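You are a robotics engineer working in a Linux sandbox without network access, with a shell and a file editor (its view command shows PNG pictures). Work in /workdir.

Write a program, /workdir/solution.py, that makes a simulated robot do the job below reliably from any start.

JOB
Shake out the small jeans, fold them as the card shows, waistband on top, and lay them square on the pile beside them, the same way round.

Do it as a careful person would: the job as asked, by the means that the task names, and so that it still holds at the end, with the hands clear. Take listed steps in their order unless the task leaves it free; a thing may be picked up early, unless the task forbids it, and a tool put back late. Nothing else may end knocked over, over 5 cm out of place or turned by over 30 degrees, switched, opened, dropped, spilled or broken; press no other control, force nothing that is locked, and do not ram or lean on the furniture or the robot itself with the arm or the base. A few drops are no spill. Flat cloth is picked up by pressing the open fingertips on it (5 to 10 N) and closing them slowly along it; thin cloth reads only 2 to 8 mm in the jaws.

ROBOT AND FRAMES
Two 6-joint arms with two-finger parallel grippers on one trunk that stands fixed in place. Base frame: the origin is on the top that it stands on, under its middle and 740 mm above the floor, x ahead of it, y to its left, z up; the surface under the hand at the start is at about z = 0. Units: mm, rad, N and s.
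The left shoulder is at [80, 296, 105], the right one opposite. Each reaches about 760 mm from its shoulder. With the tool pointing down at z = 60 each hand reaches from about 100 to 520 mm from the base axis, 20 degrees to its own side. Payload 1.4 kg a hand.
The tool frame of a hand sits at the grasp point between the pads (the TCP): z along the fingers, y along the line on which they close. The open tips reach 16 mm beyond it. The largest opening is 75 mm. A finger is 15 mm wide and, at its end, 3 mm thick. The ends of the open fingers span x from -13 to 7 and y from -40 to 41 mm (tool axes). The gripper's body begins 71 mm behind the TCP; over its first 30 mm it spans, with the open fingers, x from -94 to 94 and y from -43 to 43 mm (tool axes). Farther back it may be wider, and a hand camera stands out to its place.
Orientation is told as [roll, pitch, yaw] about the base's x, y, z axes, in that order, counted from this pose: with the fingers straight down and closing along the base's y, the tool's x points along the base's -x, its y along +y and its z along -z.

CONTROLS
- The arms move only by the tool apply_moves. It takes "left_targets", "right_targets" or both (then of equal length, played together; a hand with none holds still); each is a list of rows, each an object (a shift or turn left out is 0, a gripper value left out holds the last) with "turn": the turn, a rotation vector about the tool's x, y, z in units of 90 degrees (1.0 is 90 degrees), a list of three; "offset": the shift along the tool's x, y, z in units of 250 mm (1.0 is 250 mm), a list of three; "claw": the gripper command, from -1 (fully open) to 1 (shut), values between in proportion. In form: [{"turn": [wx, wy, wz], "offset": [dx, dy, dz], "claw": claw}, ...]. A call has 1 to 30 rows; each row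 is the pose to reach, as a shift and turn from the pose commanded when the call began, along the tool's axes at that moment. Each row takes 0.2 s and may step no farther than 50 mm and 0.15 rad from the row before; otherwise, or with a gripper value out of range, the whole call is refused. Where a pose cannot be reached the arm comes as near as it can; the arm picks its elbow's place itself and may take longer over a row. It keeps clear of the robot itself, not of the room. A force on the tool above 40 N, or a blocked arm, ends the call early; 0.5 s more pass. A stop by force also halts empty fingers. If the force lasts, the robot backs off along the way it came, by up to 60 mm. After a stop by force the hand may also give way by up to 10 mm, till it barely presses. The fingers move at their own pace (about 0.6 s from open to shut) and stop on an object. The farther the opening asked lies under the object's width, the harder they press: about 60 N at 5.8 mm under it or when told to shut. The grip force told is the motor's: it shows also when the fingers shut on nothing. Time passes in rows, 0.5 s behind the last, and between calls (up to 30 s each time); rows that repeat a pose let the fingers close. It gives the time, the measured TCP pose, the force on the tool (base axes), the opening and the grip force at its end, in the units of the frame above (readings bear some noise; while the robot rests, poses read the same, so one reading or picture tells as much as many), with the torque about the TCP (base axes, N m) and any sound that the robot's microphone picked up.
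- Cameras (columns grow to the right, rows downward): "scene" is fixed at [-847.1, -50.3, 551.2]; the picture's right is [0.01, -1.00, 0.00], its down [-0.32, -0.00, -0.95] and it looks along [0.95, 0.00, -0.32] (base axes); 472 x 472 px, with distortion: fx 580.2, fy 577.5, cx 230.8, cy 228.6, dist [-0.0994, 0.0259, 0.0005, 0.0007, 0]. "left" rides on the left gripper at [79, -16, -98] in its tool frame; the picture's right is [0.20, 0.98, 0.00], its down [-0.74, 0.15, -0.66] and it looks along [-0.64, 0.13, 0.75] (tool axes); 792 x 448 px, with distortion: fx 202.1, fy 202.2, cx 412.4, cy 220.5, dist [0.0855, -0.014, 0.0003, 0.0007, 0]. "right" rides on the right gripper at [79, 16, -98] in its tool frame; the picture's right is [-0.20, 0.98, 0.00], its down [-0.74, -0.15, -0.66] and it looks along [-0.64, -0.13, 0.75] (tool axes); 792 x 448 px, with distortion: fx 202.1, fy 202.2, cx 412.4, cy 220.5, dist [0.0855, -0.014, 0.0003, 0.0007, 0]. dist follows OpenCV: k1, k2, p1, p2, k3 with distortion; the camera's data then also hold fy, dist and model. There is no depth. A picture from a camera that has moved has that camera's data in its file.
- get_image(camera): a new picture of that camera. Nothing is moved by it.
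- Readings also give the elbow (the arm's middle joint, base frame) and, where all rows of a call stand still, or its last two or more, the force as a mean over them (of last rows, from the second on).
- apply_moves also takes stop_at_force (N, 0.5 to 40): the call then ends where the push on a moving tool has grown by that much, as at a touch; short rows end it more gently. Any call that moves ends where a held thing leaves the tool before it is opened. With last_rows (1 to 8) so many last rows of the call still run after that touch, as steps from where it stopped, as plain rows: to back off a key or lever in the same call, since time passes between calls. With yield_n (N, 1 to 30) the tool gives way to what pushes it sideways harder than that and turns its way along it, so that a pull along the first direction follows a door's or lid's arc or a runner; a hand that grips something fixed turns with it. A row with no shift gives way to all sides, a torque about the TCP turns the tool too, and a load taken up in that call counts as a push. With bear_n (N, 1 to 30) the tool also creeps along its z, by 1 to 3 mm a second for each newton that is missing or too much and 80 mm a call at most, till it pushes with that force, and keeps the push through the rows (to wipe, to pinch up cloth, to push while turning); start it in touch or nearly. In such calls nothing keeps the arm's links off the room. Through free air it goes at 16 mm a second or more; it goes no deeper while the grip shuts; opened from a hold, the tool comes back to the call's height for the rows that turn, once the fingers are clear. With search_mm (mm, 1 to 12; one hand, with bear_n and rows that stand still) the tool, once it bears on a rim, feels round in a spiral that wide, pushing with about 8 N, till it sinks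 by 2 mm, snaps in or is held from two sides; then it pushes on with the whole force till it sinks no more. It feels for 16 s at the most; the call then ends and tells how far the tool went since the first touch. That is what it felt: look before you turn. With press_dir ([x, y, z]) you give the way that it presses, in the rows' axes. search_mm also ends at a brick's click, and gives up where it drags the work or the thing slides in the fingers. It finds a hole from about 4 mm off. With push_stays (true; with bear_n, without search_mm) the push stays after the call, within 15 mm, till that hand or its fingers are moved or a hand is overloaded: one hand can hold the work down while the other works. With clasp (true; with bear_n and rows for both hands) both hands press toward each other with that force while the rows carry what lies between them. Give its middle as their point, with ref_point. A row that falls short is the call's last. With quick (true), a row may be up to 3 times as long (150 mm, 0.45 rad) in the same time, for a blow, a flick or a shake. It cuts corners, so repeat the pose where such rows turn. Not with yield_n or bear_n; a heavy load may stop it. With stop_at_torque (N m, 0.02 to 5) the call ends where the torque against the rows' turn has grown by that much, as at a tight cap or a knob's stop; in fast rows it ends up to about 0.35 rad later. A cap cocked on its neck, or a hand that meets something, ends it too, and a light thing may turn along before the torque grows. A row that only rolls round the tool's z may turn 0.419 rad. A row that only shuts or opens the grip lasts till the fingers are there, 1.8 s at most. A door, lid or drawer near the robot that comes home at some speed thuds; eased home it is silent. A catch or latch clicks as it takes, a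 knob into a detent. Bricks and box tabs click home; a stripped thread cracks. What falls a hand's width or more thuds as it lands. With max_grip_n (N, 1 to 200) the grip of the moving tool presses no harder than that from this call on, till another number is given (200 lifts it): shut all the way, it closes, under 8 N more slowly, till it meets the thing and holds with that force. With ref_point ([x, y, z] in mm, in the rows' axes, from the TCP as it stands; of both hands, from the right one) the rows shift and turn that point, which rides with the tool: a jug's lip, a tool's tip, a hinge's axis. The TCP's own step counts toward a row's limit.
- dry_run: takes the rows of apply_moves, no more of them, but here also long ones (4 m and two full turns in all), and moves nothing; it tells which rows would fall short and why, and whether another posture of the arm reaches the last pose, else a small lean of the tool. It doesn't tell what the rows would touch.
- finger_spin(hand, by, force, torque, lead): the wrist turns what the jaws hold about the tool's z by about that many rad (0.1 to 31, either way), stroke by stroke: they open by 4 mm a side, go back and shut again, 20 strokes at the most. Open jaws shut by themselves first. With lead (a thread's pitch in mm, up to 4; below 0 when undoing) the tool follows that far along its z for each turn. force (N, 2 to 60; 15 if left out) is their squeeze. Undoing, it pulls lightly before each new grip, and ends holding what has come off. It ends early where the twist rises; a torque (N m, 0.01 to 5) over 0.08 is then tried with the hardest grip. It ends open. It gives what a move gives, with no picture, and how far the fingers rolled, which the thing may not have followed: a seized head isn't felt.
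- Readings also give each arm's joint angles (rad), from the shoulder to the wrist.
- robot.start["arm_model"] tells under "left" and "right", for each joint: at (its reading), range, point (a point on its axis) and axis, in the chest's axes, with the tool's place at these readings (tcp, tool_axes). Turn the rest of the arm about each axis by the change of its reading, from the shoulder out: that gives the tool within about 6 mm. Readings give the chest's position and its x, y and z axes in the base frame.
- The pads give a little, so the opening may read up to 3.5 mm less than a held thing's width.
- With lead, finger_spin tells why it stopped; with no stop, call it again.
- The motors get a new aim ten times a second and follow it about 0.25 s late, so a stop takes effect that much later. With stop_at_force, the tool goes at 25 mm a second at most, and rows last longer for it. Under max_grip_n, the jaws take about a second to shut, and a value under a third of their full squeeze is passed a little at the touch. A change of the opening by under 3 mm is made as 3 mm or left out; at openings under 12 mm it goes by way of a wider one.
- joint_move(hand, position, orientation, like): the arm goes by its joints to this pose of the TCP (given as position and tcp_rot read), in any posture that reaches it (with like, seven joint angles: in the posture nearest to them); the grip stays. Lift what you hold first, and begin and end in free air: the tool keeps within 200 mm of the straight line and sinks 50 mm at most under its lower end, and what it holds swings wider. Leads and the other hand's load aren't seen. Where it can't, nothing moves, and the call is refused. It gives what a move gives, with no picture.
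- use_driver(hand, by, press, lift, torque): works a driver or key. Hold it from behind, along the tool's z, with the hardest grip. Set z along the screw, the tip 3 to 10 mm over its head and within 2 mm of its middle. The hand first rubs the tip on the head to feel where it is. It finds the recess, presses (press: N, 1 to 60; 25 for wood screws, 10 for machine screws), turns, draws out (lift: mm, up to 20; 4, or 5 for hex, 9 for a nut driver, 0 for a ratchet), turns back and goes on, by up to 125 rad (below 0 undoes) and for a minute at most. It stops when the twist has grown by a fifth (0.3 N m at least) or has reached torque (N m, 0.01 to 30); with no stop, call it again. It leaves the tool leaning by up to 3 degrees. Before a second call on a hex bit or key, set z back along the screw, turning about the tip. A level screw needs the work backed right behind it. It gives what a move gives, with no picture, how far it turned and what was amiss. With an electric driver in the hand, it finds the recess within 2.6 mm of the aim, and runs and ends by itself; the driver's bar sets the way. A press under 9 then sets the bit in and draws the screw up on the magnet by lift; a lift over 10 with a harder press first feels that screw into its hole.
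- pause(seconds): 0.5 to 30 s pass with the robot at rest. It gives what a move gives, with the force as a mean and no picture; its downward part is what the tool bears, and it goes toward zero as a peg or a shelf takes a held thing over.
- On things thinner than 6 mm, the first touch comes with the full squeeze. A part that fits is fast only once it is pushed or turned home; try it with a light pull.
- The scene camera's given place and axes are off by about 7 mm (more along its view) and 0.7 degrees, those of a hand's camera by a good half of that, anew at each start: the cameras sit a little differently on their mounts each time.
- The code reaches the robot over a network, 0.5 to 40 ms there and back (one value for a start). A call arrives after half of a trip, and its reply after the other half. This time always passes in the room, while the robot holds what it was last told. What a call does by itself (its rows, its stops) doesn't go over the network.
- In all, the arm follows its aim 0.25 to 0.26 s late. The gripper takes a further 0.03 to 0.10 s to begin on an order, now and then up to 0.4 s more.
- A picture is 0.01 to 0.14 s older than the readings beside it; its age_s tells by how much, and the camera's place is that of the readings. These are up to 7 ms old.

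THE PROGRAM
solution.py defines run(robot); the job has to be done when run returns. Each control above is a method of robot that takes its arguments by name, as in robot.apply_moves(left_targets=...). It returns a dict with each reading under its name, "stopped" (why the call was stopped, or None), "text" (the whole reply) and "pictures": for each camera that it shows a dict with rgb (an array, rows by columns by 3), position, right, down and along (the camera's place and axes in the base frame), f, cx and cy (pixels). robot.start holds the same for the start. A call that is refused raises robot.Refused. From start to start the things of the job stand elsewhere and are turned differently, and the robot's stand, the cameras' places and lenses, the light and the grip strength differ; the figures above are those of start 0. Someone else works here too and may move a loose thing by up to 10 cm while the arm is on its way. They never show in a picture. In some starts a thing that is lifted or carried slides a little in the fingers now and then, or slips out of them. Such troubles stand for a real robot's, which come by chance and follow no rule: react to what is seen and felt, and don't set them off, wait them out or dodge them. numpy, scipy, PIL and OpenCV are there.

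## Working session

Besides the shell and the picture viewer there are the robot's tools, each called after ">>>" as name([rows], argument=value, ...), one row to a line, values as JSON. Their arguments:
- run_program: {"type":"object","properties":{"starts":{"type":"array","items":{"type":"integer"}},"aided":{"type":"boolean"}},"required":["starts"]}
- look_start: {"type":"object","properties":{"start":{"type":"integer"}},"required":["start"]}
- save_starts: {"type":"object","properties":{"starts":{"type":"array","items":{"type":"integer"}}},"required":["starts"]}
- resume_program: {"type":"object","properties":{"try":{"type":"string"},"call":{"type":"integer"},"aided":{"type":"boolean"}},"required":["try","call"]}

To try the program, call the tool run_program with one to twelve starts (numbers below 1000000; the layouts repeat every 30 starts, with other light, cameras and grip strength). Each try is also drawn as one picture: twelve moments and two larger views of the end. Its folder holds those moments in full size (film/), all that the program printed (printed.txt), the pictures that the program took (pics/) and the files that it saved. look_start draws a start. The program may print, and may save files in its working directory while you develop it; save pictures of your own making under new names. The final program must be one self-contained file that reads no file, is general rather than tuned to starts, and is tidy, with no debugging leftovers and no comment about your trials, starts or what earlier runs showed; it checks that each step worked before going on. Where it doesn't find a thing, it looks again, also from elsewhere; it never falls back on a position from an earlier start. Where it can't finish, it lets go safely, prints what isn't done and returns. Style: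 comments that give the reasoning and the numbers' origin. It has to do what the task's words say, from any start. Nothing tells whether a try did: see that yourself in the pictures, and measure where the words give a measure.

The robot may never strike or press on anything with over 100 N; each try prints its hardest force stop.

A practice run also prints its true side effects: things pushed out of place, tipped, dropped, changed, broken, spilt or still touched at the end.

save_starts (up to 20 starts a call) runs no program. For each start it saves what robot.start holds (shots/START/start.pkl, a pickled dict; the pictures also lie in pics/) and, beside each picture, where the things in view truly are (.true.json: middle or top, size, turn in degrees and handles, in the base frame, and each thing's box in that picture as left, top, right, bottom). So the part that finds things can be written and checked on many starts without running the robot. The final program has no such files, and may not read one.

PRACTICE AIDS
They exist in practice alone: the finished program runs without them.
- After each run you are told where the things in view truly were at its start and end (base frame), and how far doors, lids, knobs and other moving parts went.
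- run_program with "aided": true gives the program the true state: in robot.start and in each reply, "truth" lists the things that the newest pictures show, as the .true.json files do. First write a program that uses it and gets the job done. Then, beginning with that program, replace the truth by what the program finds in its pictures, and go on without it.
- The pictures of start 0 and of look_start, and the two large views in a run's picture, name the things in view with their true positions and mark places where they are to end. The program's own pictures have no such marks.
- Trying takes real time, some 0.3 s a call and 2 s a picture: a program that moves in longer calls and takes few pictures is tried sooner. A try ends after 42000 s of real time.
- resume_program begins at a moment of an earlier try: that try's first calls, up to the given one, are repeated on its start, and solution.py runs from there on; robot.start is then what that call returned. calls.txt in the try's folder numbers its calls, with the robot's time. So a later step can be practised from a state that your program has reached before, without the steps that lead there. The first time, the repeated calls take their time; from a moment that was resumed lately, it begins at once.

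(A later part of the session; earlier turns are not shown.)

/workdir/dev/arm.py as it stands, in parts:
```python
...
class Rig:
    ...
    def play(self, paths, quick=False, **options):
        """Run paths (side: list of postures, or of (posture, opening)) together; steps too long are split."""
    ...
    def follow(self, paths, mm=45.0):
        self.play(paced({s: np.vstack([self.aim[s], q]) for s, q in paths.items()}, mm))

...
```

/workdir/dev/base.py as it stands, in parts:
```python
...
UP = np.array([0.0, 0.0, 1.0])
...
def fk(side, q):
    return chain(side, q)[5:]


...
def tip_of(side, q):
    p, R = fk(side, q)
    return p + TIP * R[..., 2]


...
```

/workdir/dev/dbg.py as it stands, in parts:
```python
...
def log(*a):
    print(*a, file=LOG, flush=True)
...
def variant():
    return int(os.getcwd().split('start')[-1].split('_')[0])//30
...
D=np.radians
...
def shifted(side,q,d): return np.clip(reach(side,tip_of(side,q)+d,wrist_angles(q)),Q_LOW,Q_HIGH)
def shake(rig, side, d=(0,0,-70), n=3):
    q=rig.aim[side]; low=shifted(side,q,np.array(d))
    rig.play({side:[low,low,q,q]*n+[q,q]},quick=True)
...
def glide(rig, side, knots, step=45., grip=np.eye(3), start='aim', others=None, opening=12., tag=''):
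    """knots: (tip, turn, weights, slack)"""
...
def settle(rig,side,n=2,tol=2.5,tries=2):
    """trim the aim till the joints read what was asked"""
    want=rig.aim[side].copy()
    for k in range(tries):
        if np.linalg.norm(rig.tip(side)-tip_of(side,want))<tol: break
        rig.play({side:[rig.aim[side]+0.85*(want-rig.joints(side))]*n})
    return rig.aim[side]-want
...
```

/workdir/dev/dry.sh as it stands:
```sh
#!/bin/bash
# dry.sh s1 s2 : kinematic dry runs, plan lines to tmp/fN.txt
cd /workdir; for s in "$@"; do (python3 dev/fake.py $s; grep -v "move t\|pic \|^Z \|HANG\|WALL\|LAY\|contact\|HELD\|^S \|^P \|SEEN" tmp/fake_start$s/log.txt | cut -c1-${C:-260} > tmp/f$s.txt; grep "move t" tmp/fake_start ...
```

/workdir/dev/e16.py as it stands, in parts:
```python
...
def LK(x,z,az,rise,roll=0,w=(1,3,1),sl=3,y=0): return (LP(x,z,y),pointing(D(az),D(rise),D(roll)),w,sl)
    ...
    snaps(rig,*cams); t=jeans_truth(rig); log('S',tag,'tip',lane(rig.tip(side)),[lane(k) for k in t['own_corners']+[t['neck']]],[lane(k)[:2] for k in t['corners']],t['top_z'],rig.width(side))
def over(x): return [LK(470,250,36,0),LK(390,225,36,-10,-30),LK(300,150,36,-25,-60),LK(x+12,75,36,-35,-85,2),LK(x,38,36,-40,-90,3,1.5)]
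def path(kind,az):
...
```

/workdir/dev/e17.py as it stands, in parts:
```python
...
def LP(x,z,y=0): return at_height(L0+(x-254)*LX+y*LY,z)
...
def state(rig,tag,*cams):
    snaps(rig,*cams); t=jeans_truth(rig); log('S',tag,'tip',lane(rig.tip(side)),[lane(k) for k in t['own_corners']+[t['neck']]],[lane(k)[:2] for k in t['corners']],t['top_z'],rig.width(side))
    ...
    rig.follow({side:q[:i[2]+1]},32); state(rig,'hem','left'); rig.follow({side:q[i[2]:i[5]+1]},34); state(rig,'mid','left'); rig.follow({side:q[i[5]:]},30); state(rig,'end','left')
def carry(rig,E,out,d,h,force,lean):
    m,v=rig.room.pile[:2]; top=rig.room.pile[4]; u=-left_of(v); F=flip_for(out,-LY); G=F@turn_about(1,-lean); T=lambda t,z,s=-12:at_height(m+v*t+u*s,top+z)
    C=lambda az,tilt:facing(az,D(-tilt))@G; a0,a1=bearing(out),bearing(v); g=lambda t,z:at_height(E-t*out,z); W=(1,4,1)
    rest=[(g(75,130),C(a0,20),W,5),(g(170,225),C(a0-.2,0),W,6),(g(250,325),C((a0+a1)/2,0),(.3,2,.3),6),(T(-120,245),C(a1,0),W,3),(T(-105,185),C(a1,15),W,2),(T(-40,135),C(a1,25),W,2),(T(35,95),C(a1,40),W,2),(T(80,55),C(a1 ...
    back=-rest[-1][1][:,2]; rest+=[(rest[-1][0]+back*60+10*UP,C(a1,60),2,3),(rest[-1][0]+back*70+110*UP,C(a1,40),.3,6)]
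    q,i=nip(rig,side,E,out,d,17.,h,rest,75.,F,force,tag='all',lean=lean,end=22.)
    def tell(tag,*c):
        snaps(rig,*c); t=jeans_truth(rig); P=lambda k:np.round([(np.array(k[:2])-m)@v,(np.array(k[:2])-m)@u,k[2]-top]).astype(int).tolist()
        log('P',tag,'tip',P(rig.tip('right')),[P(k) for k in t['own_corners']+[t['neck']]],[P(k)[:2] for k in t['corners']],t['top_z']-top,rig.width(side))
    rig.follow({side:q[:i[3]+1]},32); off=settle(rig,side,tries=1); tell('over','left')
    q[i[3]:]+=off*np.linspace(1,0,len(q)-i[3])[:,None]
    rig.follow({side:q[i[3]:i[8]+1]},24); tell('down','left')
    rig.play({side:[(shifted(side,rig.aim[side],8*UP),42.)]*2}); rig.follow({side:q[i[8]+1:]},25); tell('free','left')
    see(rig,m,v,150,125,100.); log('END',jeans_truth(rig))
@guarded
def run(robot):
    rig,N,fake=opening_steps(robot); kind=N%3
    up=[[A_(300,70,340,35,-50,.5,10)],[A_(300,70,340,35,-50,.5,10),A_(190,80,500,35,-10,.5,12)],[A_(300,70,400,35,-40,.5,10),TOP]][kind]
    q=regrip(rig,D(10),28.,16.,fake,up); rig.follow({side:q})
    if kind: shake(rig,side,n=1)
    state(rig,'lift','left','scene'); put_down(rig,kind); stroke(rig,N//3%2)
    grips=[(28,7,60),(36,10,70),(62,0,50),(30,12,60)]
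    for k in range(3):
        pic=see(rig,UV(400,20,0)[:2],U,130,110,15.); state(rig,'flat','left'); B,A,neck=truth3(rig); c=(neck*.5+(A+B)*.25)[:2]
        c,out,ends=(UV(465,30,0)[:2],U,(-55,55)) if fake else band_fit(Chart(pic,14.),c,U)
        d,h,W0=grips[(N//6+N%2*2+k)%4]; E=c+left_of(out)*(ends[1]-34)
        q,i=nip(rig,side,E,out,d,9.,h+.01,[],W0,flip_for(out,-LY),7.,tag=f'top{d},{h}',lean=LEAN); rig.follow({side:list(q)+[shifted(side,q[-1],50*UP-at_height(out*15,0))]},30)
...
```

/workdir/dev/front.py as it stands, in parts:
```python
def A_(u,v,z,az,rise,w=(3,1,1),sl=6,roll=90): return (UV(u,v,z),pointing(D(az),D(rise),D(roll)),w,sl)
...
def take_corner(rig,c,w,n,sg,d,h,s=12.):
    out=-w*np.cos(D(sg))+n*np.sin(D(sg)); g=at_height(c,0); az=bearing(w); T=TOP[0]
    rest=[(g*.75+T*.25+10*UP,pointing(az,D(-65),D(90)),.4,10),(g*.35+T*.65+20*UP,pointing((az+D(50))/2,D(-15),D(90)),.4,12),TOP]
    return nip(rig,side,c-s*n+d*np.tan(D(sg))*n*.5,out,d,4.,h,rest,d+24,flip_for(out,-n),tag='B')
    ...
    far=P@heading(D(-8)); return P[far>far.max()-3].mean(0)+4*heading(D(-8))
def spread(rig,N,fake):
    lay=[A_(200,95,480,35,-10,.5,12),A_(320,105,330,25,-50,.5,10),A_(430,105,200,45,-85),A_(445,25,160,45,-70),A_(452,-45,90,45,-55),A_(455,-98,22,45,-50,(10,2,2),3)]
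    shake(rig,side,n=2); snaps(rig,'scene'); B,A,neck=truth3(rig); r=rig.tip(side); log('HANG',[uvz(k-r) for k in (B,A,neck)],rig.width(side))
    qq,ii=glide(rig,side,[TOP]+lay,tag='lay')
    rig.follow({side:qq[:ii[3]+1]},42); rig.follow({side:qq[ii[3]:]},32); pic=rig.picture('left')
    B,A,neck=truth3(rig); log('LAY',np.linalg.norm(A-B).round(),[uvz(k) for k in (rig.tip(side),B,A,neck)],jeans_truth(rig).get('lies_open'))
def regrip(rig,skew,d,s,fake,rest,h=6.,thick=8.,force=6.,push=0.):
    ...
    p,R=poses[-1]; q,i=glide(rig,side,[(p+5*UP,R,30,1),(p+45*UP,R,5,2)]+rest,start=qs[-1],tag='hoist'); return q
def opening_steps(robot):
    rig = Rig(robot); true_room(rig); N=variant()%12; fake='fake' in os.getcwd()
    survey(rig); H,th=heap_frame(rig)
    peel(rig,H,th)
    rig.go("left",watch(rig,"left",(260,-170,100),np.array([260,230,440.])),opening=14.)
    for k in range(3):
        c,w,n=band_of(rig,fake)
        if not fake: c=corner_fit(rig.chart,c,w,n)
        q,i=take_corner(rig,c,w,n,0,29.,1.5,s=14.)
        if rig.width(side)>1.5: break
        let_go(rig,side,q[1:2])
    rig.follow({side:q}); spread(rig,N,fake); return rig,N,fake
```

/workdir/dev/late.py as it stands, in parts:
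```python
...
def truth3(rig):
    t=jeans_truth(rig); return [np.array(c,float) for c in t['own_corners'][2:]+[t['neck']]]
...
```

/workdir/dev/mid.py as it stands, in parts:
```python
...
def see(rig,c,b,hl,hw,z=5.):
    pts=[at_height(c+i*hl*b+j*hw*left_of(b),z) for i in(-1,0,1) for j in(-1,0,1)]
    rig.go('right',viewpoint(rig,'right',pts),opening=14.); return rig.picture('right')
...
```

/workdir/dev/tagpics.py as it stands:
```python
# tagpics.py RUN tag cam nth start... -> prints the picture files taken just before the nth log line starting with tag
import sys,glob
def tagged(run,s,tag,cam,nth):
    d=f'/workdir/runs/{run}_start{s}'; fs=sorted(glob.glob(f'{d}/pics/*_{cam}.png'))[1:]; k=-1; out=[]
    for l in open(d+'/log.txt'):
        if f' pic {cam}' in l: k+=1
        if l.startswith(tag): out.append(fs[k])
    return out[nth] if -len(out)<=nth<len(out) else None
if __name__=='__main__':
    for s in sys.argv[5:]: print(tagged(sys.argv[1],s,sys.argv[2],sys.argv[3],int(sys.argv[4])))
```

View /workdir/tmp/a.png

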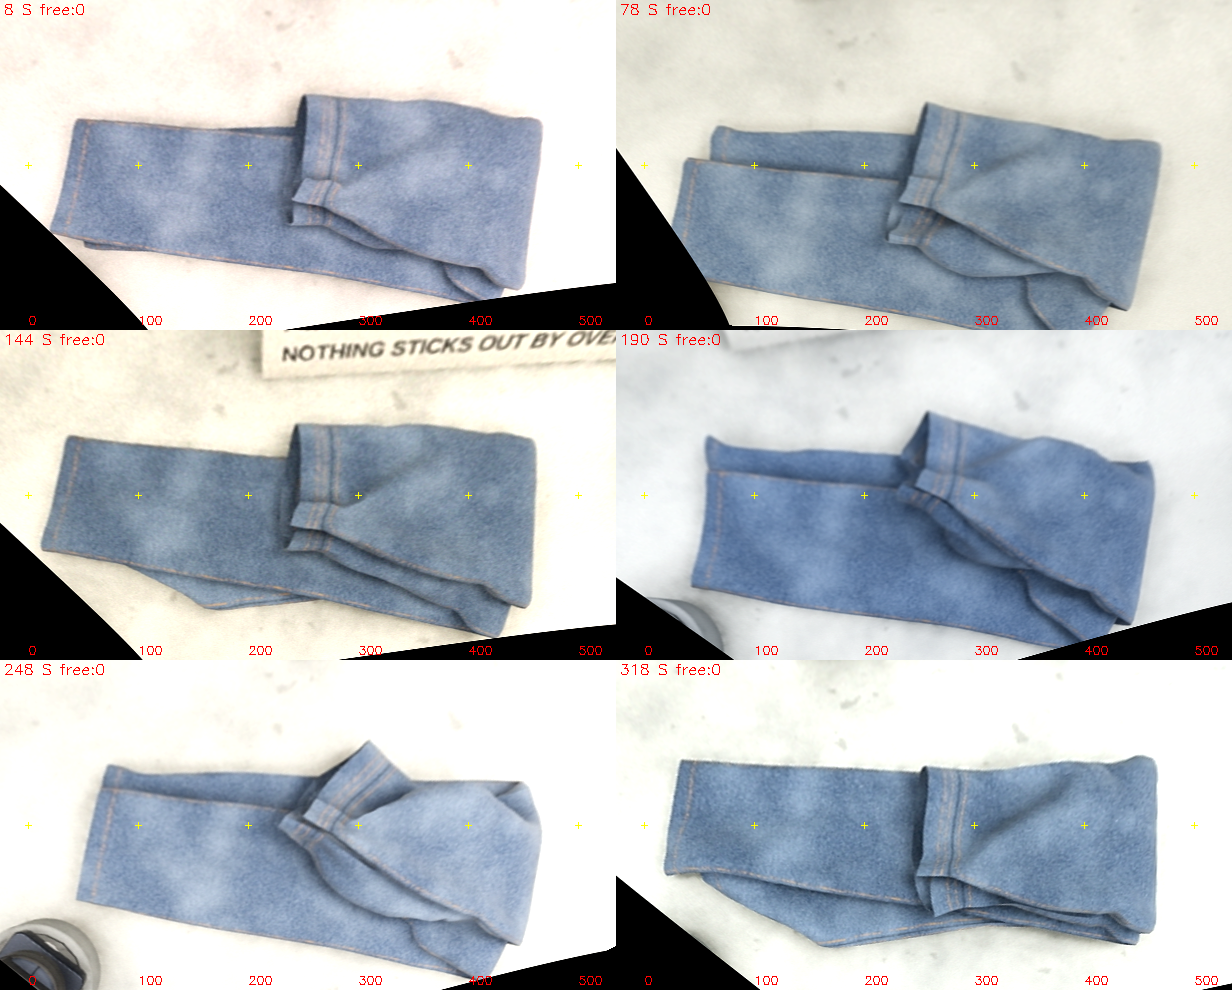

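```bash
cd /workdir && python3 - <<'E'
s=open('dev/front.py').read()
s=s.replace("def spread(rig,N,fake):","def spread(rig,N,fake,pull=0.):").replace("A_(452,-45,90,45,-55),A_(455,-98,22,45,-50,(10,2,2),3)]","A_(452,-45-pull*.3,90,45,-55),A_(455+pull*.2,-98-pull,22,45,-50,(10,2,2),3)]")
s=s.replace("def opening_steps(robot):","def opening_steps(robot,d1=29.,pull=0.,s1=14.):").replace("q,i=take_corner(rig,c,w,n,0,29.,1.5,s=14.)","B0=truth3(rig)[0]; log('CORNER est-true',np.round([(c-B0[:2])@w,(c-B0[:2])@n],1)); q,i=take_corner(rig,c,w,n,0,d1+3*k,1.5,s=s1)").replace("spread(rig,N,fake); return","spread(rig,N,fake,pull); return")
open('dev/front.py','w').write(s)
e=open('dev/e16.py').read()
a=e.index("def over(x)"); b=e.index("def carry(")
e=e[:a]+'''def over(x): return [LK(470,250,36,0,y=-5),LK(390,225,36,-10,-30,y=-15),LK(300,150,36,-25,-60,y=-25),LK(x+12,75,36,-35,-85,2,y=-32),LK(x,38,36,-40,-90,3,1.5,y=-35)]
def path(az):
    return [LK(-50,660,az+10,28,y=10),LK(50,615,az,20,y=10),LK(150,578,az-10,15,y=5),LK(260,500,(az+36)/2,10),LK(380,400,36,8),LK(480,305,36,5),LK(520,240,36,0)]+over(245)
def lay(rig,az,again):
    Kn=path(az)
    if again:
        q,i=glide(rig,side,[LK(300,170,36,-25,-60,.5,8),LK(380,330,36,0,0,.5,8),LK(280,560,45,15,0,.5,8),Kn[0]],tag='up'); rig.follow({side:q})
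    q,i=glide(rig,side,Kn,tag='lay'); rig.play({side:[q[0]]*3}); off=settle(rig,side,tries=1); state(rig,f'hang{az}','scene','left')
    q=q+off*np.linspace(1,.15,len(q))[:,None]
    rig.follow({side:q[:i[6]+1]},34); state(rig,'mid','left'); rig.follow({side:q[i[6]:]},30); state(rig,'end','left','right')
'''
h=open('dev/e17.py').read(); e+=h[h.index("def carry("):h.index("@guarded")]
e+='''@guarded
def run(robot):
    N=variant()%12; d1=(17,21,25)[N%3]; d2=(18,23)[N//3%2]; pull=(0,35)[N//6]; log('PAR',d1,d2,pull)
    rig,N,fake=opening_steps(robot,d1,pull); azs=np.roll([55,85],N)
    q=regrip(rig,D(10),d2,16.,fake,[LK(380,400,20,-10,0,.5,12),LK(260,620,40,22,0,.5,10),path(azs[0])[0]]); rig.follow({side:q}); shake(rig,side,n=2)
    for j,az in enumerate(azs): lay(rig,az,j)
    p,R=fk(side,rig.aim[side]); t=tip_of(side,rig.aim[side]); q,i=glide(rig,side,[(t-R[:,2]*20+6*UP,R,3,2),(t-R[:,2]*55+15*UP,R,3,2),(t-R[:,2]*55+70*UP,R,.3,6)],tag='off')
    rig.play({side:[(shifted(side,rig.aim[side],4*UP),32.)]*2+list(q)})
    see(rig,LP(270,0,-20)[:2],LX,240,120,15.); state(rig,'free','left'); B,A,neck=truth3(rig); E=(neck*.3+(A+B)*.35)[:2]
    if fake: E=LP(240,0,-15)[:2]
    carry(rig,E,-LX,28.,8.,8.,D(30))
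'''
open('dev/e18.py','w').write(e)
E
bash dev/mk.sh base.py plan.py arm.py vis.py see.py view.py cal.py dbg.py late.py mid.py front.py e18.py && bash dev/dry.sh 8 352; cat tmp/f352.txt | cut -c1-330 | tail -24
```

```text
PAR 25 23 35
calibration right 480 0.01 [-0. -0.  0. -0.  0. -0.] [ 0.  0. -0.] [-0. -0. -0.] [-0. -0.  0.  0.  0.  0.]
calibration left 300 0.02 [ 0. -0.  0. -0. -0. -0.] [ 0. -0. -0.] [-0. -0. -0.] [ 0. -0. -0. -0. -0.  0.]
 plan 2.8 tip err [0, 0, 0, 0, 1, 0, 0] x err [0, 0, 2, 17, 20, 2, 6] tilt [0, 0, 1, 34, 19, -8, -2]
  hover err [-0.  0.  0.] dq [ 0. -0.  0. -0. -0.  0.]
 watch 0.3 [ 0.07 -0.52  0.4  -0.09  1.11 -2.  ] [260. 206. 426.]
 view [ 0.29 -0.07  0.55 -1.13 -0.8   1.26] [4.13] [ 259. -100.  267.]
CORNER est-true [0. 0.]
 plan B right 1.9 tip err [0, 0, 0, 0, 0, 0, 0, 0] axes err [[3, 3, 4], [0, 0, 0], [0, 0, 0], [1, 1, 1], [0, 1, 1], [6, 4, 5], [9, 7, 10], [12, 6, 14]]
 plan lay right 3.4 tip err [0, 0, 0, 0, 0, 0, 0] axes err [[11, 6, 13], [15, 11, 18], [6, 5, 3], [3, 15, 15], [1, 2, 3], [3, 5, 6], [1, 8, 7]]
 plan back right 0.8 tip err [0, 0] axes err [[2, 4, 4], [2, 32, 32]]
 plan back right 1.0 tip err [0, 0] axes err [[1, 22, 22], [1, 13, 13]]
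 regrip cost 0.602086557460637
  open err [ -0.4  -1.  -11.2] [-0.6  0.  -0.7]
 plan hoist right 2.2 tip err [0, 0, 0, 0, 1, 0] axes err [[0, 1, 1], [3, 2, 4], [11, 13, 10], [8, 14, 16], [3, 7, 7], [3, 3, 4]]
 plan lay right 4.7 tip err [0, 0, 0, 0, 0, 0, 0, 0, 0, 0, 0, 0] axes err [[4, 1, 4], [1, 2, 2], [2, 1, 2], [1, 2, 2], [4, 2, 5], [8, 3, 9], [10, 6, 12], [11, 7, 11], [6, 2, 6], [2, 6, 6], [6, 5, 7], [5, 3, 6]]
 plan up right 3.3 tip err [0, 0, 0, 0] axes err [[3, 4, 5], [15, 27, 23], [5, 18, 17], [5, 3, 6]]
 plan lay right 6.4 tip err [0, 0, 0, 0, 0, 0, 0, 0, 0, 0, 0, 0] axes err [[5, 3, 6], [1, 4, 4], [2, 8, 8], [3, 2, 4], [7, 1, 7], [10, 3, 10], [10, 6, 12], [12, 6, 12], [6, 2, 6], [2, 6, 6], [6, 5, 7], [5, 3, 6]]
 plan off right 0.7 tip err [0, 0, 0] axes err [[1, 2, 2], [0, 3, 3], [1, 2, 1]]
 view [ 1.03 -0.18 -0.37 -0.12 -0.24  1.26] [3.36] [ 48. -59. 443.]
 plan all right 7.4 tip err [0, 0, 0, 0, 0, 0, 0, 0, 0, 0, 0, 0, 0, 0, 0, 0] axes err [[4, 1, 4], [0, 0, 0], [0, 0, 0], [1, 0, 1], [1, 1, 1], [3, 3, 4], [1, 6, 5], [12, 3, 12], [14, 4, 15], [5, 1, 5], [4, 1, 4], [11, 3, 11], [15, 11, 19], [15, 22, 26], [21, 29
 view [-0.6   0.31 -0.94 -0.35 -0.42  1.42] [3.59] [ 415. -372.  498.]
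END {'name': 'small jeans', 'centre': [228.0, -111.0, 19.0], 'corners': [[79.0, -7.0, 20.0], [234.0, -402.0, 10.0], [333.0, -368.0, 9.0], [286.0, 3.0, 30.0]], 'top_z': 74.0, 'own_corners': [[234.0, -402.0, 10.0], [323.0, -138.0, 5.0], [312.0, -142.0, 8.0], [21
87 move t 145.5 wall 22 | tip [493, -457, 419] F [-0.6, 0.0, -0.7] w 14.0 
```

>>> run_program(starts=[8,42,78,112,144,175,190,210,248,282,318,352], aided=true)

```text
start 8: the program ran to its end; ended at 167 s after 92 calls; force stops 0; side effects: none; picture: runs/024_start8/film.png
truly, at the start (base frame, mm): small jeans middle [217.0, -124.0, 19.0], its own corners (two of the hem, then the upper outer ends) [[230.0, -415.0, 10.0], [313.0, -148.0, 5.0], [301.0, -153.0, 8.0], [206.0, -82.0, 2.0]], the middle of its top edge [288.0, -58.0, 3.0], 39% lying open; folded small jeans middle [529.0, -516.0, 64.0], turned -45.0 degrees; folded small jeans middle [520.0, -519.0, 39.0], turned -44.0 degrees; jeans folding card middle [588.0, -82.0, 133.0], turned -44.0 degrees; folded small jeans middle [531.0, -516.0, 13.0], turned -46.0 degrees
truly, at the end (base frame, mm): small jeans middle [527.0, -520.0, 99.0], its own corners (two of the hem, then the upper outer ends) [[470.0, -540.0, 79.0], [475.0, -542.0, 82.0], [595.0, -444.0, 137.0], [589.0, -439.0, 128.0]], the middle of its top edge [607.0, -479.0, 107.0], 20% lying open; folded small jeans middle [529.0, -516.0, 64.0], turned -45.0 degrees; folded small jeans middle [520.0, -519.0, 39.0], turned -44.0 degrees; folded small jeans middle [531.0, -516.0, 13.0], turned -46.0 degrees

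start 42: the program ran to its end; ended at 171 s after 93 calls; force stops 0; side effects: none; picture: runs/024_start42/film.png
truly, at the start (base frame, mm): small jeans middle [217.0, -128.0, 19.0], its own corners (two of the hem, then the upper outer ends) [[225.0, -419.0, 10.0], [312.0, -153.0, 5.0], [301.0, -158.0, 8.0], [207.0, -86.0, 2.0]], the middle of its top edge [290.0, -63.0, 3.0], 39% lying open; folded small jeans middle [529.0, -516.0, 64.0], turned -45.0 degrees; folded small jeans middle [520.0, -519.0, 39.0], turned -44.0 degrees; folded small jeans middle [531.0, -516.0, 13.0], turned -46.0 degrees; jeans folding card middle [578.0, -46.0, 133.0], turned -45.0 degrees
truly, at the end (base frame, mm): small jeans middle [536.0, -509.0, 96.0], its own corners (two of the hem, then the upper outer ends) [[524.0, -551.0, 79.0], [489.0, -559.0, 79.0], [564.0, -405.0, 117.0], [589.0, -421.0, 110.0]], the middle of its top edge [632.0, -488.0, 121.0], 22% lying open; folded small jeans middle [529.0, -516.0, 64.0], turned -45.0 degrees; folded small jeans middle [520.0, -519.0, 39.0], turned -44.0 degrees; folded small jeans middle [531.0, -516.0, 13.0], turned -46.0 degrees

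start 78: the program ran to its end; ended at 156 s after 85 calls; force stops 0; side effects: kid jeans is still touched; picture: runs/024_start78/film.png
truly, at the start (base frame, mm): small jeans middle [207.0, -163.0, 19.0], its own corners (two of the hem, then the upper outer ends) [[234.0, -453.0, 10.0], [304.0, -182.0, 5.0], [293.0, -188.0, 8.0], [194.0, -122.0, 2.0]], the middle of its top edge [275.0, -94.0, 3.0], 39% lying open; folded small jeans middle [494.0, -481.0, 64.0], turned -45.0 degrees; folded small jeans middle [484.0, -484.0, 39.0], turned -44.0 degrees; folded small jeans middle [495.0, -481.0, 13.0], turned -46.0 degrees; jeans folding card middle [532.0, -3.0, 133.0], turned -45.0 degrees
truly, at the end (base frame, mm): small jeans middle [244.0, -167.0, 13.0], its own corners (two of the hem, then the upper outer ends) [[91.0, 2.0, 16.0], [92.0, -37.0, 13.0], [197.0, -148.0, 42.0], [191.0, -151.0, 34.0]], the middle of its top edge [278.0, -93.0, 24.0], 32% lying open; jeans folding card middle [532.0, -3.0, 133.0], turned -45.0 degrees; folded small jeans middle [484.0, -484.0, 39.0], turned -44.0 degrees; folded small jeans middle [494.0, -481.0, 64.0], turned -45.0 degrees; folded small jeans middle [495.0, -481.0, 13.0], turned -46.0 degrees
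crash

start 112: the program ran to its end; ended at 172 s after 93 calls; force stops 0; side effects: none; picture: runs/024_start112/film.png
truly, at the start (base frame, mm): small jeans middle [228.0, -111.0, 19.0], its own corners (two of the hem, then the upper outer ends) [[234.0, -402.0, 10.0], [323.0, -138.0, 5.0], [312.0, -142.0, 8.0], [219.0, -70.0, 2.0]], the middle of its top edge [301.0, -47.0, 3.0], 39% lying open; folded small jeans middle [494.0, -481.0, 64.0], turned -45.0 degrees; folded small jeans middle [484.0, -484.0, 39.0], turned -44.0 degrees; jeans folding card middle [532.0, -91.0, 133.0], turned -49.0 degrees; folded small jeans middle [495.0, -481.0, 13.0], turned -46.0 degrees
truly, at the end (base frame, mm): small jeans middle [391.0, -387.0, 50.0], its own corners (two of the hem, then the upper outer ends) [[252.0, -149.0, 9.0], [250.0, -199.0, 19.0], [566.0, -385.0, 102.0], [558.0, -392.0, 88.0]], the middle of its top edge [572.0, -423.0, 81.0], 40% lying open; folded small jeans middle [494.0, -481.0, 64.0], turned -45.0 degrees; folded small jeans middle [484.0, -484.0, 39.0], turned -44.0 degrees; folded small jeans middle [495.0, -481.0, 13.0], turned -46.0 degrees; jeans folding card middle [532.0, -91.0, 133.0], turned -49.0 degrees

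start 144: the program ran to its end; ended at 172 s after 95 calls; force stops 0; side effects: none; picture: runs/024_start144/film.png
truly, at the start (base frame, mm): small jeans middle [217.0, -162.0, 19.0], its own corners (two of the hem, then the upper outer ends) [[269.0, -448.0, 10.0], [316.0, -172.0, 5.0], [305.0, -179.0, 8.0], [201.0, -122.0, 2.0]], the middle of its top edge [279.0, -87.0, 3.0], 39% lying open; folded small jeans middle [494.0, -481.0, 64.0], turned -45.0 degrees; jeans folding card middle [530.0, -110.0, 133.0], turned -50.0 degrees; folded small jeans middle [484.0, -484.0, 39.0], turned -44.0 degrees; folded small jeans middle [495.0, -481.0, 13.0], turned -46.0 degrees
truly, at the end (base frame, mm): small jeans middle [480.0, -476.0, 100.0], its own corners (two of the hem, then the upper outer ends) [[451.0, -503.0, 79.0], [436.0, -521.0, 79.0], [520.0, -384.0, 121.0], [476.0, -394.0, 102.0]], the middle of its top edge [572.0, -460.0, 99.0], 18% lying open; folded small jeans middle [494.0, -481.0, 64.0], turned -45.0 degrees; folded small jeans middle [484.0, -484.0, 39.0], turned -44.0 degrees; folded small jeans middle [495.0, -481.0, 13.0], turned -46.0 degrees; jeans folding card middle [530.0, -110.0, 133.0], turned -50.0 degrees

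start 175: the program ran to its end; ended at 169 s after 95 calls; force stops 0; side effects: none; picture: runs/024_start175/film.png
truly, at the start (base frame, mm): small jeans middle [253.0, -143.0, 19.0], its own corners (two of the hem, then the upper outer ends) [[298.0, -430.0, 10.0], [351.0, -156.0, 5.0], [341.0, -162.0, 8.0], [239.0, -102.0, 2.0]], the middle of its top edge [317.0, -69.0, 3.0], 39% lying open; folded small jeans middle [494.0, -481.0, 64.0], turned -45.0 degrees; folded small jeans middle [484.0, -484.0, 39.0], turned -44.0 degrees; folded small jeans middle [495.0, -481.0, 13.0], turned -46.0 degrees; jeans folding card middle [540.0, -47.0, 133.0], turned -50.0 degrees
truly, at the end (base frame, mm): small jeans middle [489.0, -481.0, 97.0], its own corners (two of the hem, then the upper outer ends) [[455.0, -489.0, 79.0], [420.0, -479.0, 79.0], [550.0, -384.0, 122.0], [518.0, -373.0, 102.0]], the middle of its top edge [609.0, -449.0, 108.0], 20% lying open; folded small jeans middle [494.0, -481.0, 64.0], turned -45.0 degrees; folded small jeans middle [484.0, -484.0, 39.0], turned -44.0 degrees; folded small jeans middle [495.0, -481.0, 13.0], turned -46.0 degrees; jeans folding card middle [540.0, -47.0, 133.0], turned -50.0 degrees

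start 190: the program ran to its end; ended at 172 s after 94 calls; force stops 0; side effects: none; picture: runs/024_start190/film.png
truly, at the start (base frame, mm): small jeans middle [197.0, -152.0, 19.0], its own corners (two of the hem, then the upper outer ends) [[236.0, -440.0, 10.0], [295.0, -167.0, 5.0], [284.0, -173.0, 8.0], [183.0, -111.0, 2.0]], the middle of its top edge [263.0, -80.0, 3.0], 39% lying open; folded small jeans middle [494.0, -481.0, 64.0], turned -45.0 degrees; folded small jeans middle [484.0, -484.0, 39.0], turned -44.0 degrees; folded small jeans middle [495.0, -481.0, 13.0], turned -46.0 degrees; jeans folding card middle [477.0, 41.0, 133.0], turned -43.0 degrees
truly, at the end (base frame, mm): small jeans middle [380.0, -386.0, 48.0], its own corners (two of the hem, then the upper outer ends) [[221.0, -151.0, 11.0], [227.0, -200.0, 14.0], [545.0, -381.0, 102.0], [554.0, -396.0, 89.0]], the middle of its top edge [576.0, -433.0, 81.0], 40% lying open; folded small jeans middle [494.0, -481.0, 64.0], turned -45.0 degrees; folded small jeans middle [484.0, -484.0, 39.0], turned -44.0 degrees; jeans folding card middle [477.0, 41.0, 133.0], turned -43.0 degrees; folded small jeans middle [495.0, -481.0, 13.0], turned -46.0 degrees

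start 210: the program ran to its end; ended at 169 s after 95 calls; force stops 0; side effects: none; picture: runs/024_start210/film.png
truly, at the start (base frame, mm): small jeans middle [211.0, -97.0, 19.0], its own corners (two of the hem, then the upper outer ends) [[241.0, -387.0, 9.0], [308.0, -116.0, 5.0], [297.0, -121.0, 8.0], [198.0, -57.0, 2.0]], the middle of its top edge [279.0, -27.0, 3.0], 39% lying open; folded small jeans middle [459.0, -445.0, 64.0], turned -45.0 degrees; folded small jeans middle [449.0, -448.0, 39.0], turned -44.0 degrees; folded small jeans middle [460.0, -445.0, 13.0], turned -46.0 degrees; jeans folding card middle [509.0, -61.0, 133.0], turned -51.0 degrees
truly, at the end (base frame, mm): small jeans middle [394.0, -393.0, 71.0], its own corners (two of the hem, then the upper outer ends) [[473.0, -525.0, 82.0], [221.0, -141.0, 13.0], [526.0, -365.0, 120.0], [516.0, -358.0, 116.0]], the middle of its top edge [530.0, -405.0, 86.0], 42% lying open; folded small jeans middle [459.0, -445.0, 64.0], turned -45.0 degrees; folded small jeans middle [449.0, -448.0, 39.0], turned -44.0 degrees; folded small jeans middle [460.0, -445.0, 13.0], turned -46.0 degrees; jeans folding card middle [509.0, -61.0, 133.0], turned -51.0 degrees

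start 248: the program ran to its end; ended at 172 s after 94 calls; force stops 0; side effects: none; picture: runs/024_start248/film.png
truly, at the start (base frame, mm): small jeans middle [217.0, -124.0, 19.0], its own corners (two of the hem, then the upper outer ends) [[230.0, -415.0, 10.0], [313.0, -148.0, 5.0], [301.0, -153.0, 8.0], [206.0, -82.0, 2.0]], the middle of its top edge [288.0, -58.0, 3.0], 39% lying open; folded small jeans middle [529.0, -516.0, 64.0], turned -45.0 degrees; folded small jeans middle [520.0, -519.0, 39.0], turned -44.0 degrees; jeans folding card middle [588.0, -82.0, 133.0], turned -44.0 degrees; folded small jeans middle [531.0, -516.0, 13.0], turned -46.0 degrees
truly, at the end (base frame, mm): small jeans middle [522.0, -516.0, 96.0], its own corners (two of the hem, then the upper outer ends) [[482.0, -537.0, 78.0], [458.0, -543.0, 79.0], [574.0, -415.0, 118.0], [568.0, -408.0, 100.0]], the middle of its top edge [620.0, -510.0, 118.0], 20% lying open; folded small jeans middle [529.0, -516.0, 64.0], turned -45.0 degrees; folded small jeans middle [520.0, -519.0, 39.0], turned -44.0 degrees; folded small jeans middle [531.0, -516.0, 13.0], turned -46.0 degrees

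start 282: the program ran to its end; ended at 154 s after 84 calls; force stops 0; side effects: kid jeans is still touched; picture: runs/024_start282/film.png
truly, at the start (base frame, mm): small jeans middle [217.0, -128.0, 19.0], its own corners (two of the hem, then the upper outer ends) [[225.0, -419.0, 10.0], [312.0, -153.0, 5.0], [301.0, -158.0, 8.0], [207.0, -86.0, 2.0]], the middle of its top edge [290.0, -63.0, 3.0], 39% lying open; folded small jeans middle [529.0, -516.0, 64.0], turned -45.0 degrees; folded small jeans middle [520.0, -519.0, 39.0], turned -44.0 degrees; folded small jeans middle [531.0, -516.0, 13.0], turned -46.0 degrees; jeans folding card middle [578.0, -46.0, 133.0], turned -45.0 degrees
truly, at the end (base frame, mm): small jeans middle [249.0, -142.0, 12.0], its own corners (two of the hem, then the upper outer ends) [[90.0, 59.0, 16.0], [76.0, 21.0, 14.0], [217.0, -134.0, 40.0], [206.0, -143.0, 37.0]], the middle of its top edge [251.0, -98.0, 14.0], 34% lying open; jeans folding card middle [578.0, -46.0, 133.0], turned -45.0 degrees
crash

start 318: the program ran to its end; ended at 173 s after 96 calls; force stops 0; side effects: none; picture: runs/024_start318/film.png
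truly, at the start (base frame, mm): small jeans middle [207.0, -163.0, 19.0], its own corners (two of the hem, then the upper outer ends) [[234.0, -453.0, 10.0], [304.0, -182.0, 5.0], [293.0, -188.0, 8.0], [194.0, -122.0, 2.0]], the middle of its top edge [275.0, -94.0, 3.0], 39% lying open; folded small jeans middle [494.0, -481.0, 64.0], turned -45.0 degrees; folded small jeans middle [484.0, -484.0, 39.0], turned -44.0 degrees; folded small jeans middle [495.0, -481.0, 13.0], turned -46.0 degrees; jeans folding card middle [532.0, -3.0, 133.0], turned -45.0 degrees
truly, at the end (base frame, mm): small jeans middle [481.0, -461.0, 96.0], its own corners (two of the hem, then the upper outer ends) [[448.0, -504.0, 79.0], [443.0, -508.0, 84.0], [513.0, -350.0, 126.0], [521.0, -400.0, 97.0]], the middle of its top edge [593.0, -413.0, 102.0], 22% lying open; folded small jeans middle [494.0, -481.0, 64.0], turned -45.0 degrees; folded small jeans middle [484.0, -484.0, 39.0], turned -44.0 degrees; folded small jeans middle [495.0, -481.0, 13.0], turned -46.0 degrees; jeans folding card middle [532.0, -3.0, 133.0], turned -45.0 degrees

start 352: the program ran to its end; ended at 170 s after 93 calls; force stops 0; side effects: none; picture: runs/024_start352/film.png
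truly, at the start (base frame, mm): small jeans middle [228.0, -111.0, 19.0], its own corners (two of the hem, then the upper outer ends) [[234.0, -402.0, 10.0], [323.0, -138.0, 5.0], [312.0, -142.0, 8.0], [219.0, -70.0, 2.0]], the middle of its top edge [301.0, -47.0, 3.0], 39% lying open; folded small jeans middle [494.0, -481.0, 64.0], turned -45.0 degrees; folded small jeans middle [484.0, -484.0, 39.0], turned -44.0 degrees; jeans folding card middle [532.0, -91.0, 133.0], turned -49.0 degrees; folded small jeans middle [495.0, -481.0, 13.0], turned -46.0 degrees
truly, at the end (base frame, mm): small jeans middle [487.0, -474.0, 98.0], its own corners (two of the hem, then the upper outer ends) [[459.0, -495.0, 79.0], [443.0, -515.0, 79.0], [531.0, -392.0, 134.0], [530.0, -381.0, 110.0]], the middle of its top edge [593.0, -446.0, 105.0], 20% lying open; folded small jeans middle [494.0, -481.0, 64.0], turned -45.0 degrees; folded small jeans middle [484.0, -484.0, 39.0], turned -44.0 degrees; folded small jeans middle [495.0, -481.0, 13.0], turned -46.0 degrees; jeans folding card middle [532.0, -91.0, 133.0], turned -49.0 degrees
```

```bash
cd /workdir; K=3 S=0.9 B=-60,500,160 python3 dev/pv.py 024 "S free:0" L 8 42 78 112 144 175 190 210 248 282 318 352; for s in 8 42 78 112 144 175 190 210 248 282 318 352; do echo == $s $(grep -h "^PAR\|^CORNER" runs/024_start$s/log.txt) $(grep -h "^HELD" runs/024_start$s/log.txt | sed 's/HELD//; s/tilt.*//; s/err//') $(grep -h "^HANG\|^LAY" runs/024_start$s/log.txt | sed 's/\], \[/][/g; s/, /,/g; s/\(LAY [0-9.]*\).*/\1/'); done; tail -5 runs/024_start78/log.txt | cut -c1-200; tail -5 runs/024_start282/log.txt | cut -c1-200
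```

```text
== 8 PAR 17 18 0 CORNER est-true [-3. 3.] 6.9 [-0.2 4.9 -2.5] B 2.6 [ 7.2 -2. -2.2] both 5.3 [ 1.2 -0. -0.2] all 11.2 [ 7.5 2.6 -3.3] HANG [[4,1,-2][30,-29,-199][24,-14,-103]] 2.6 LAY 222.0
== 42 PAR 21 18 0 CORNER est-true [-5.8 1.5] 6.8 [ 0.5 2.9 -2.9] B 3.8 [ 6.6 -2.2 -2.3] both 4.8 [ 4. 1.9 -1.7] all 11.2 [ 8.3 1.1 -3.7] HANG [[4,1,-3][30,-41,-200][26,-19,-104]] 3.5 LAY 180.0
== 78 PAR 25 18 0 CORNER est-true [-6.5 -1.6] 8.2 [-3.8 2.6 -3.5] B 3.8 [ 9.1 -0.7 -2. ] both 6.7 [ 5.9 2.2 -4.8] HANG [[11,2,-7][40,31,-185][19,25,-86]] 3.8 LAY 219.0
== 112 PAR 17 23 0 CORNER est-true [-5.6 -2.9] 6.3 [0.5 5.6 1.3] B 2.6 [ 6. -1.2 1.2] both 8.2 [ 4.2 -1.1 1. ] all 7.9 [-1.1 -2.4 3.7] HANG [[2,13,-6][30,-18,-198][23,0,-104]] 3.0 LAY 224.0
== 144 PAR 21 23 0 CORNER est-true [-4.1 0.1] 6.1 [-2.5 4.1 -0.7] B 4.8 [ 6.3 -2.2 0.8] both 8.4 [ 2.8 -1.9 -0.2] all 8.8 [11.2 -0.3 -3.2] HANG [[9,-1,-10][45,6,-188][21,11,-90]] 4.8 LAY 219.0
== 175 PAR 25 23 0 CORNER est-true [-5.7 -0.4] 6.2 [0.6 7.6 1. ] B 4.0 [ 8. -0.1 -1.7] both 6.6 [ 6. 0.8 -1.8] all 10.4 [ 9.9 -1.6 -1.9] HANG [[10,-5,-6][55,11,-200][34,11,-103]] 4.0 LAY 227.0
== 190 PAR 17 18 35 CORNER est-true [-5. 1.4] 6.5 [-1.3 5.1 1.4] B 3.0 [ 6.3 0.4 -0.6] both 7.8 [ 3.5 -0.3 -0.7] all 7.0 [ 3.7 0.4 -1.2] HANG [[-1,7,-5][45,-13,-200][29,1,-104]] 2.7 LAY 222.0
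== 210 PAR 21 18 35 CORNER est-true [-5.7 -0.5] 7.0 [-0.5 3.4 -3.3] B 2.9 [ 6.6 -2.3 -1.5] both 7.3 [ 3.3 0.8 -1.7] all 6.2 [ 7.5 2. -3.6] HANG [[4,5,-4][47,-24,-198][31,-7,-102]] 2.8 LAY 221.0
== 248 PAR 25 18 35 CORNER est-true [-1.9 0.5] 7.2 [ 0.8 2.9 -3.6] B 3.1 [ 9.1 -0.5 -3.2] both 6.3 [ 7. -1.3 -2.5] all 11.0 [ 7.2 1.1 -3.7] HANG [[8,-7,-3][51,10,-197][31,1,-101]] 3.1 LAY 224.0
== 282 PAR 17 23 35 CORNER est-true [-2.1 2. ] 7.1 [-0.6 3.8 -1.7] B 3.0 [ 6.1 -0.6 -1.2] both 5.5 [ 3.7 1.2 -1.5] HANG [[1,2,-4][49,-20,-199][31,-6,-103]] 2.8 LAY 221.0
== 318 PAR 21 23 35 CORNER est-true [-7.7 2.5] 7.2 [-2.7 2.8 -2.9] B 4.7 [ 6.3 -3. -1.8] both 8.6 [ 4.1 1.5 -2.6] all 11.8 [10.8 -0.9 -4.2] HANG [[6,2,-5][33,15,-187][14,16,-85]] 4.5 LAY 187.0
== 352 PAR 25 23 35 CORNER est-true [-5.6 -0.3] 6.4 [ 0.8 5.6 -0.1] B 4.8 [ 6.8 -1.1 1. ] both 6.8 [2.7 1.3 3.2] all 11.6 [ 9.4 -2.3 0.6] HANG [[3,2,-8][47,20,-196][20,15,-96]] 4.0 LAY 205.0
                        ~~~~~~~~^^^^^^^^^^^^^^^^^^^^^^^^^^^^^^^^^^^^
  File "solution.py", line 412, in play
    raise Trouble(fault)
<run_path>.Trouble: a pose was out of reach

                        ~~~~~~~~^^^^^^^^^^^^^^^^^^^^^^^^^^^^^^^^^^^^
  File "solution.py", line 412, in play
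    raise Trouble(fault)
<run_path>.Trouble: a pose was out of reach
```

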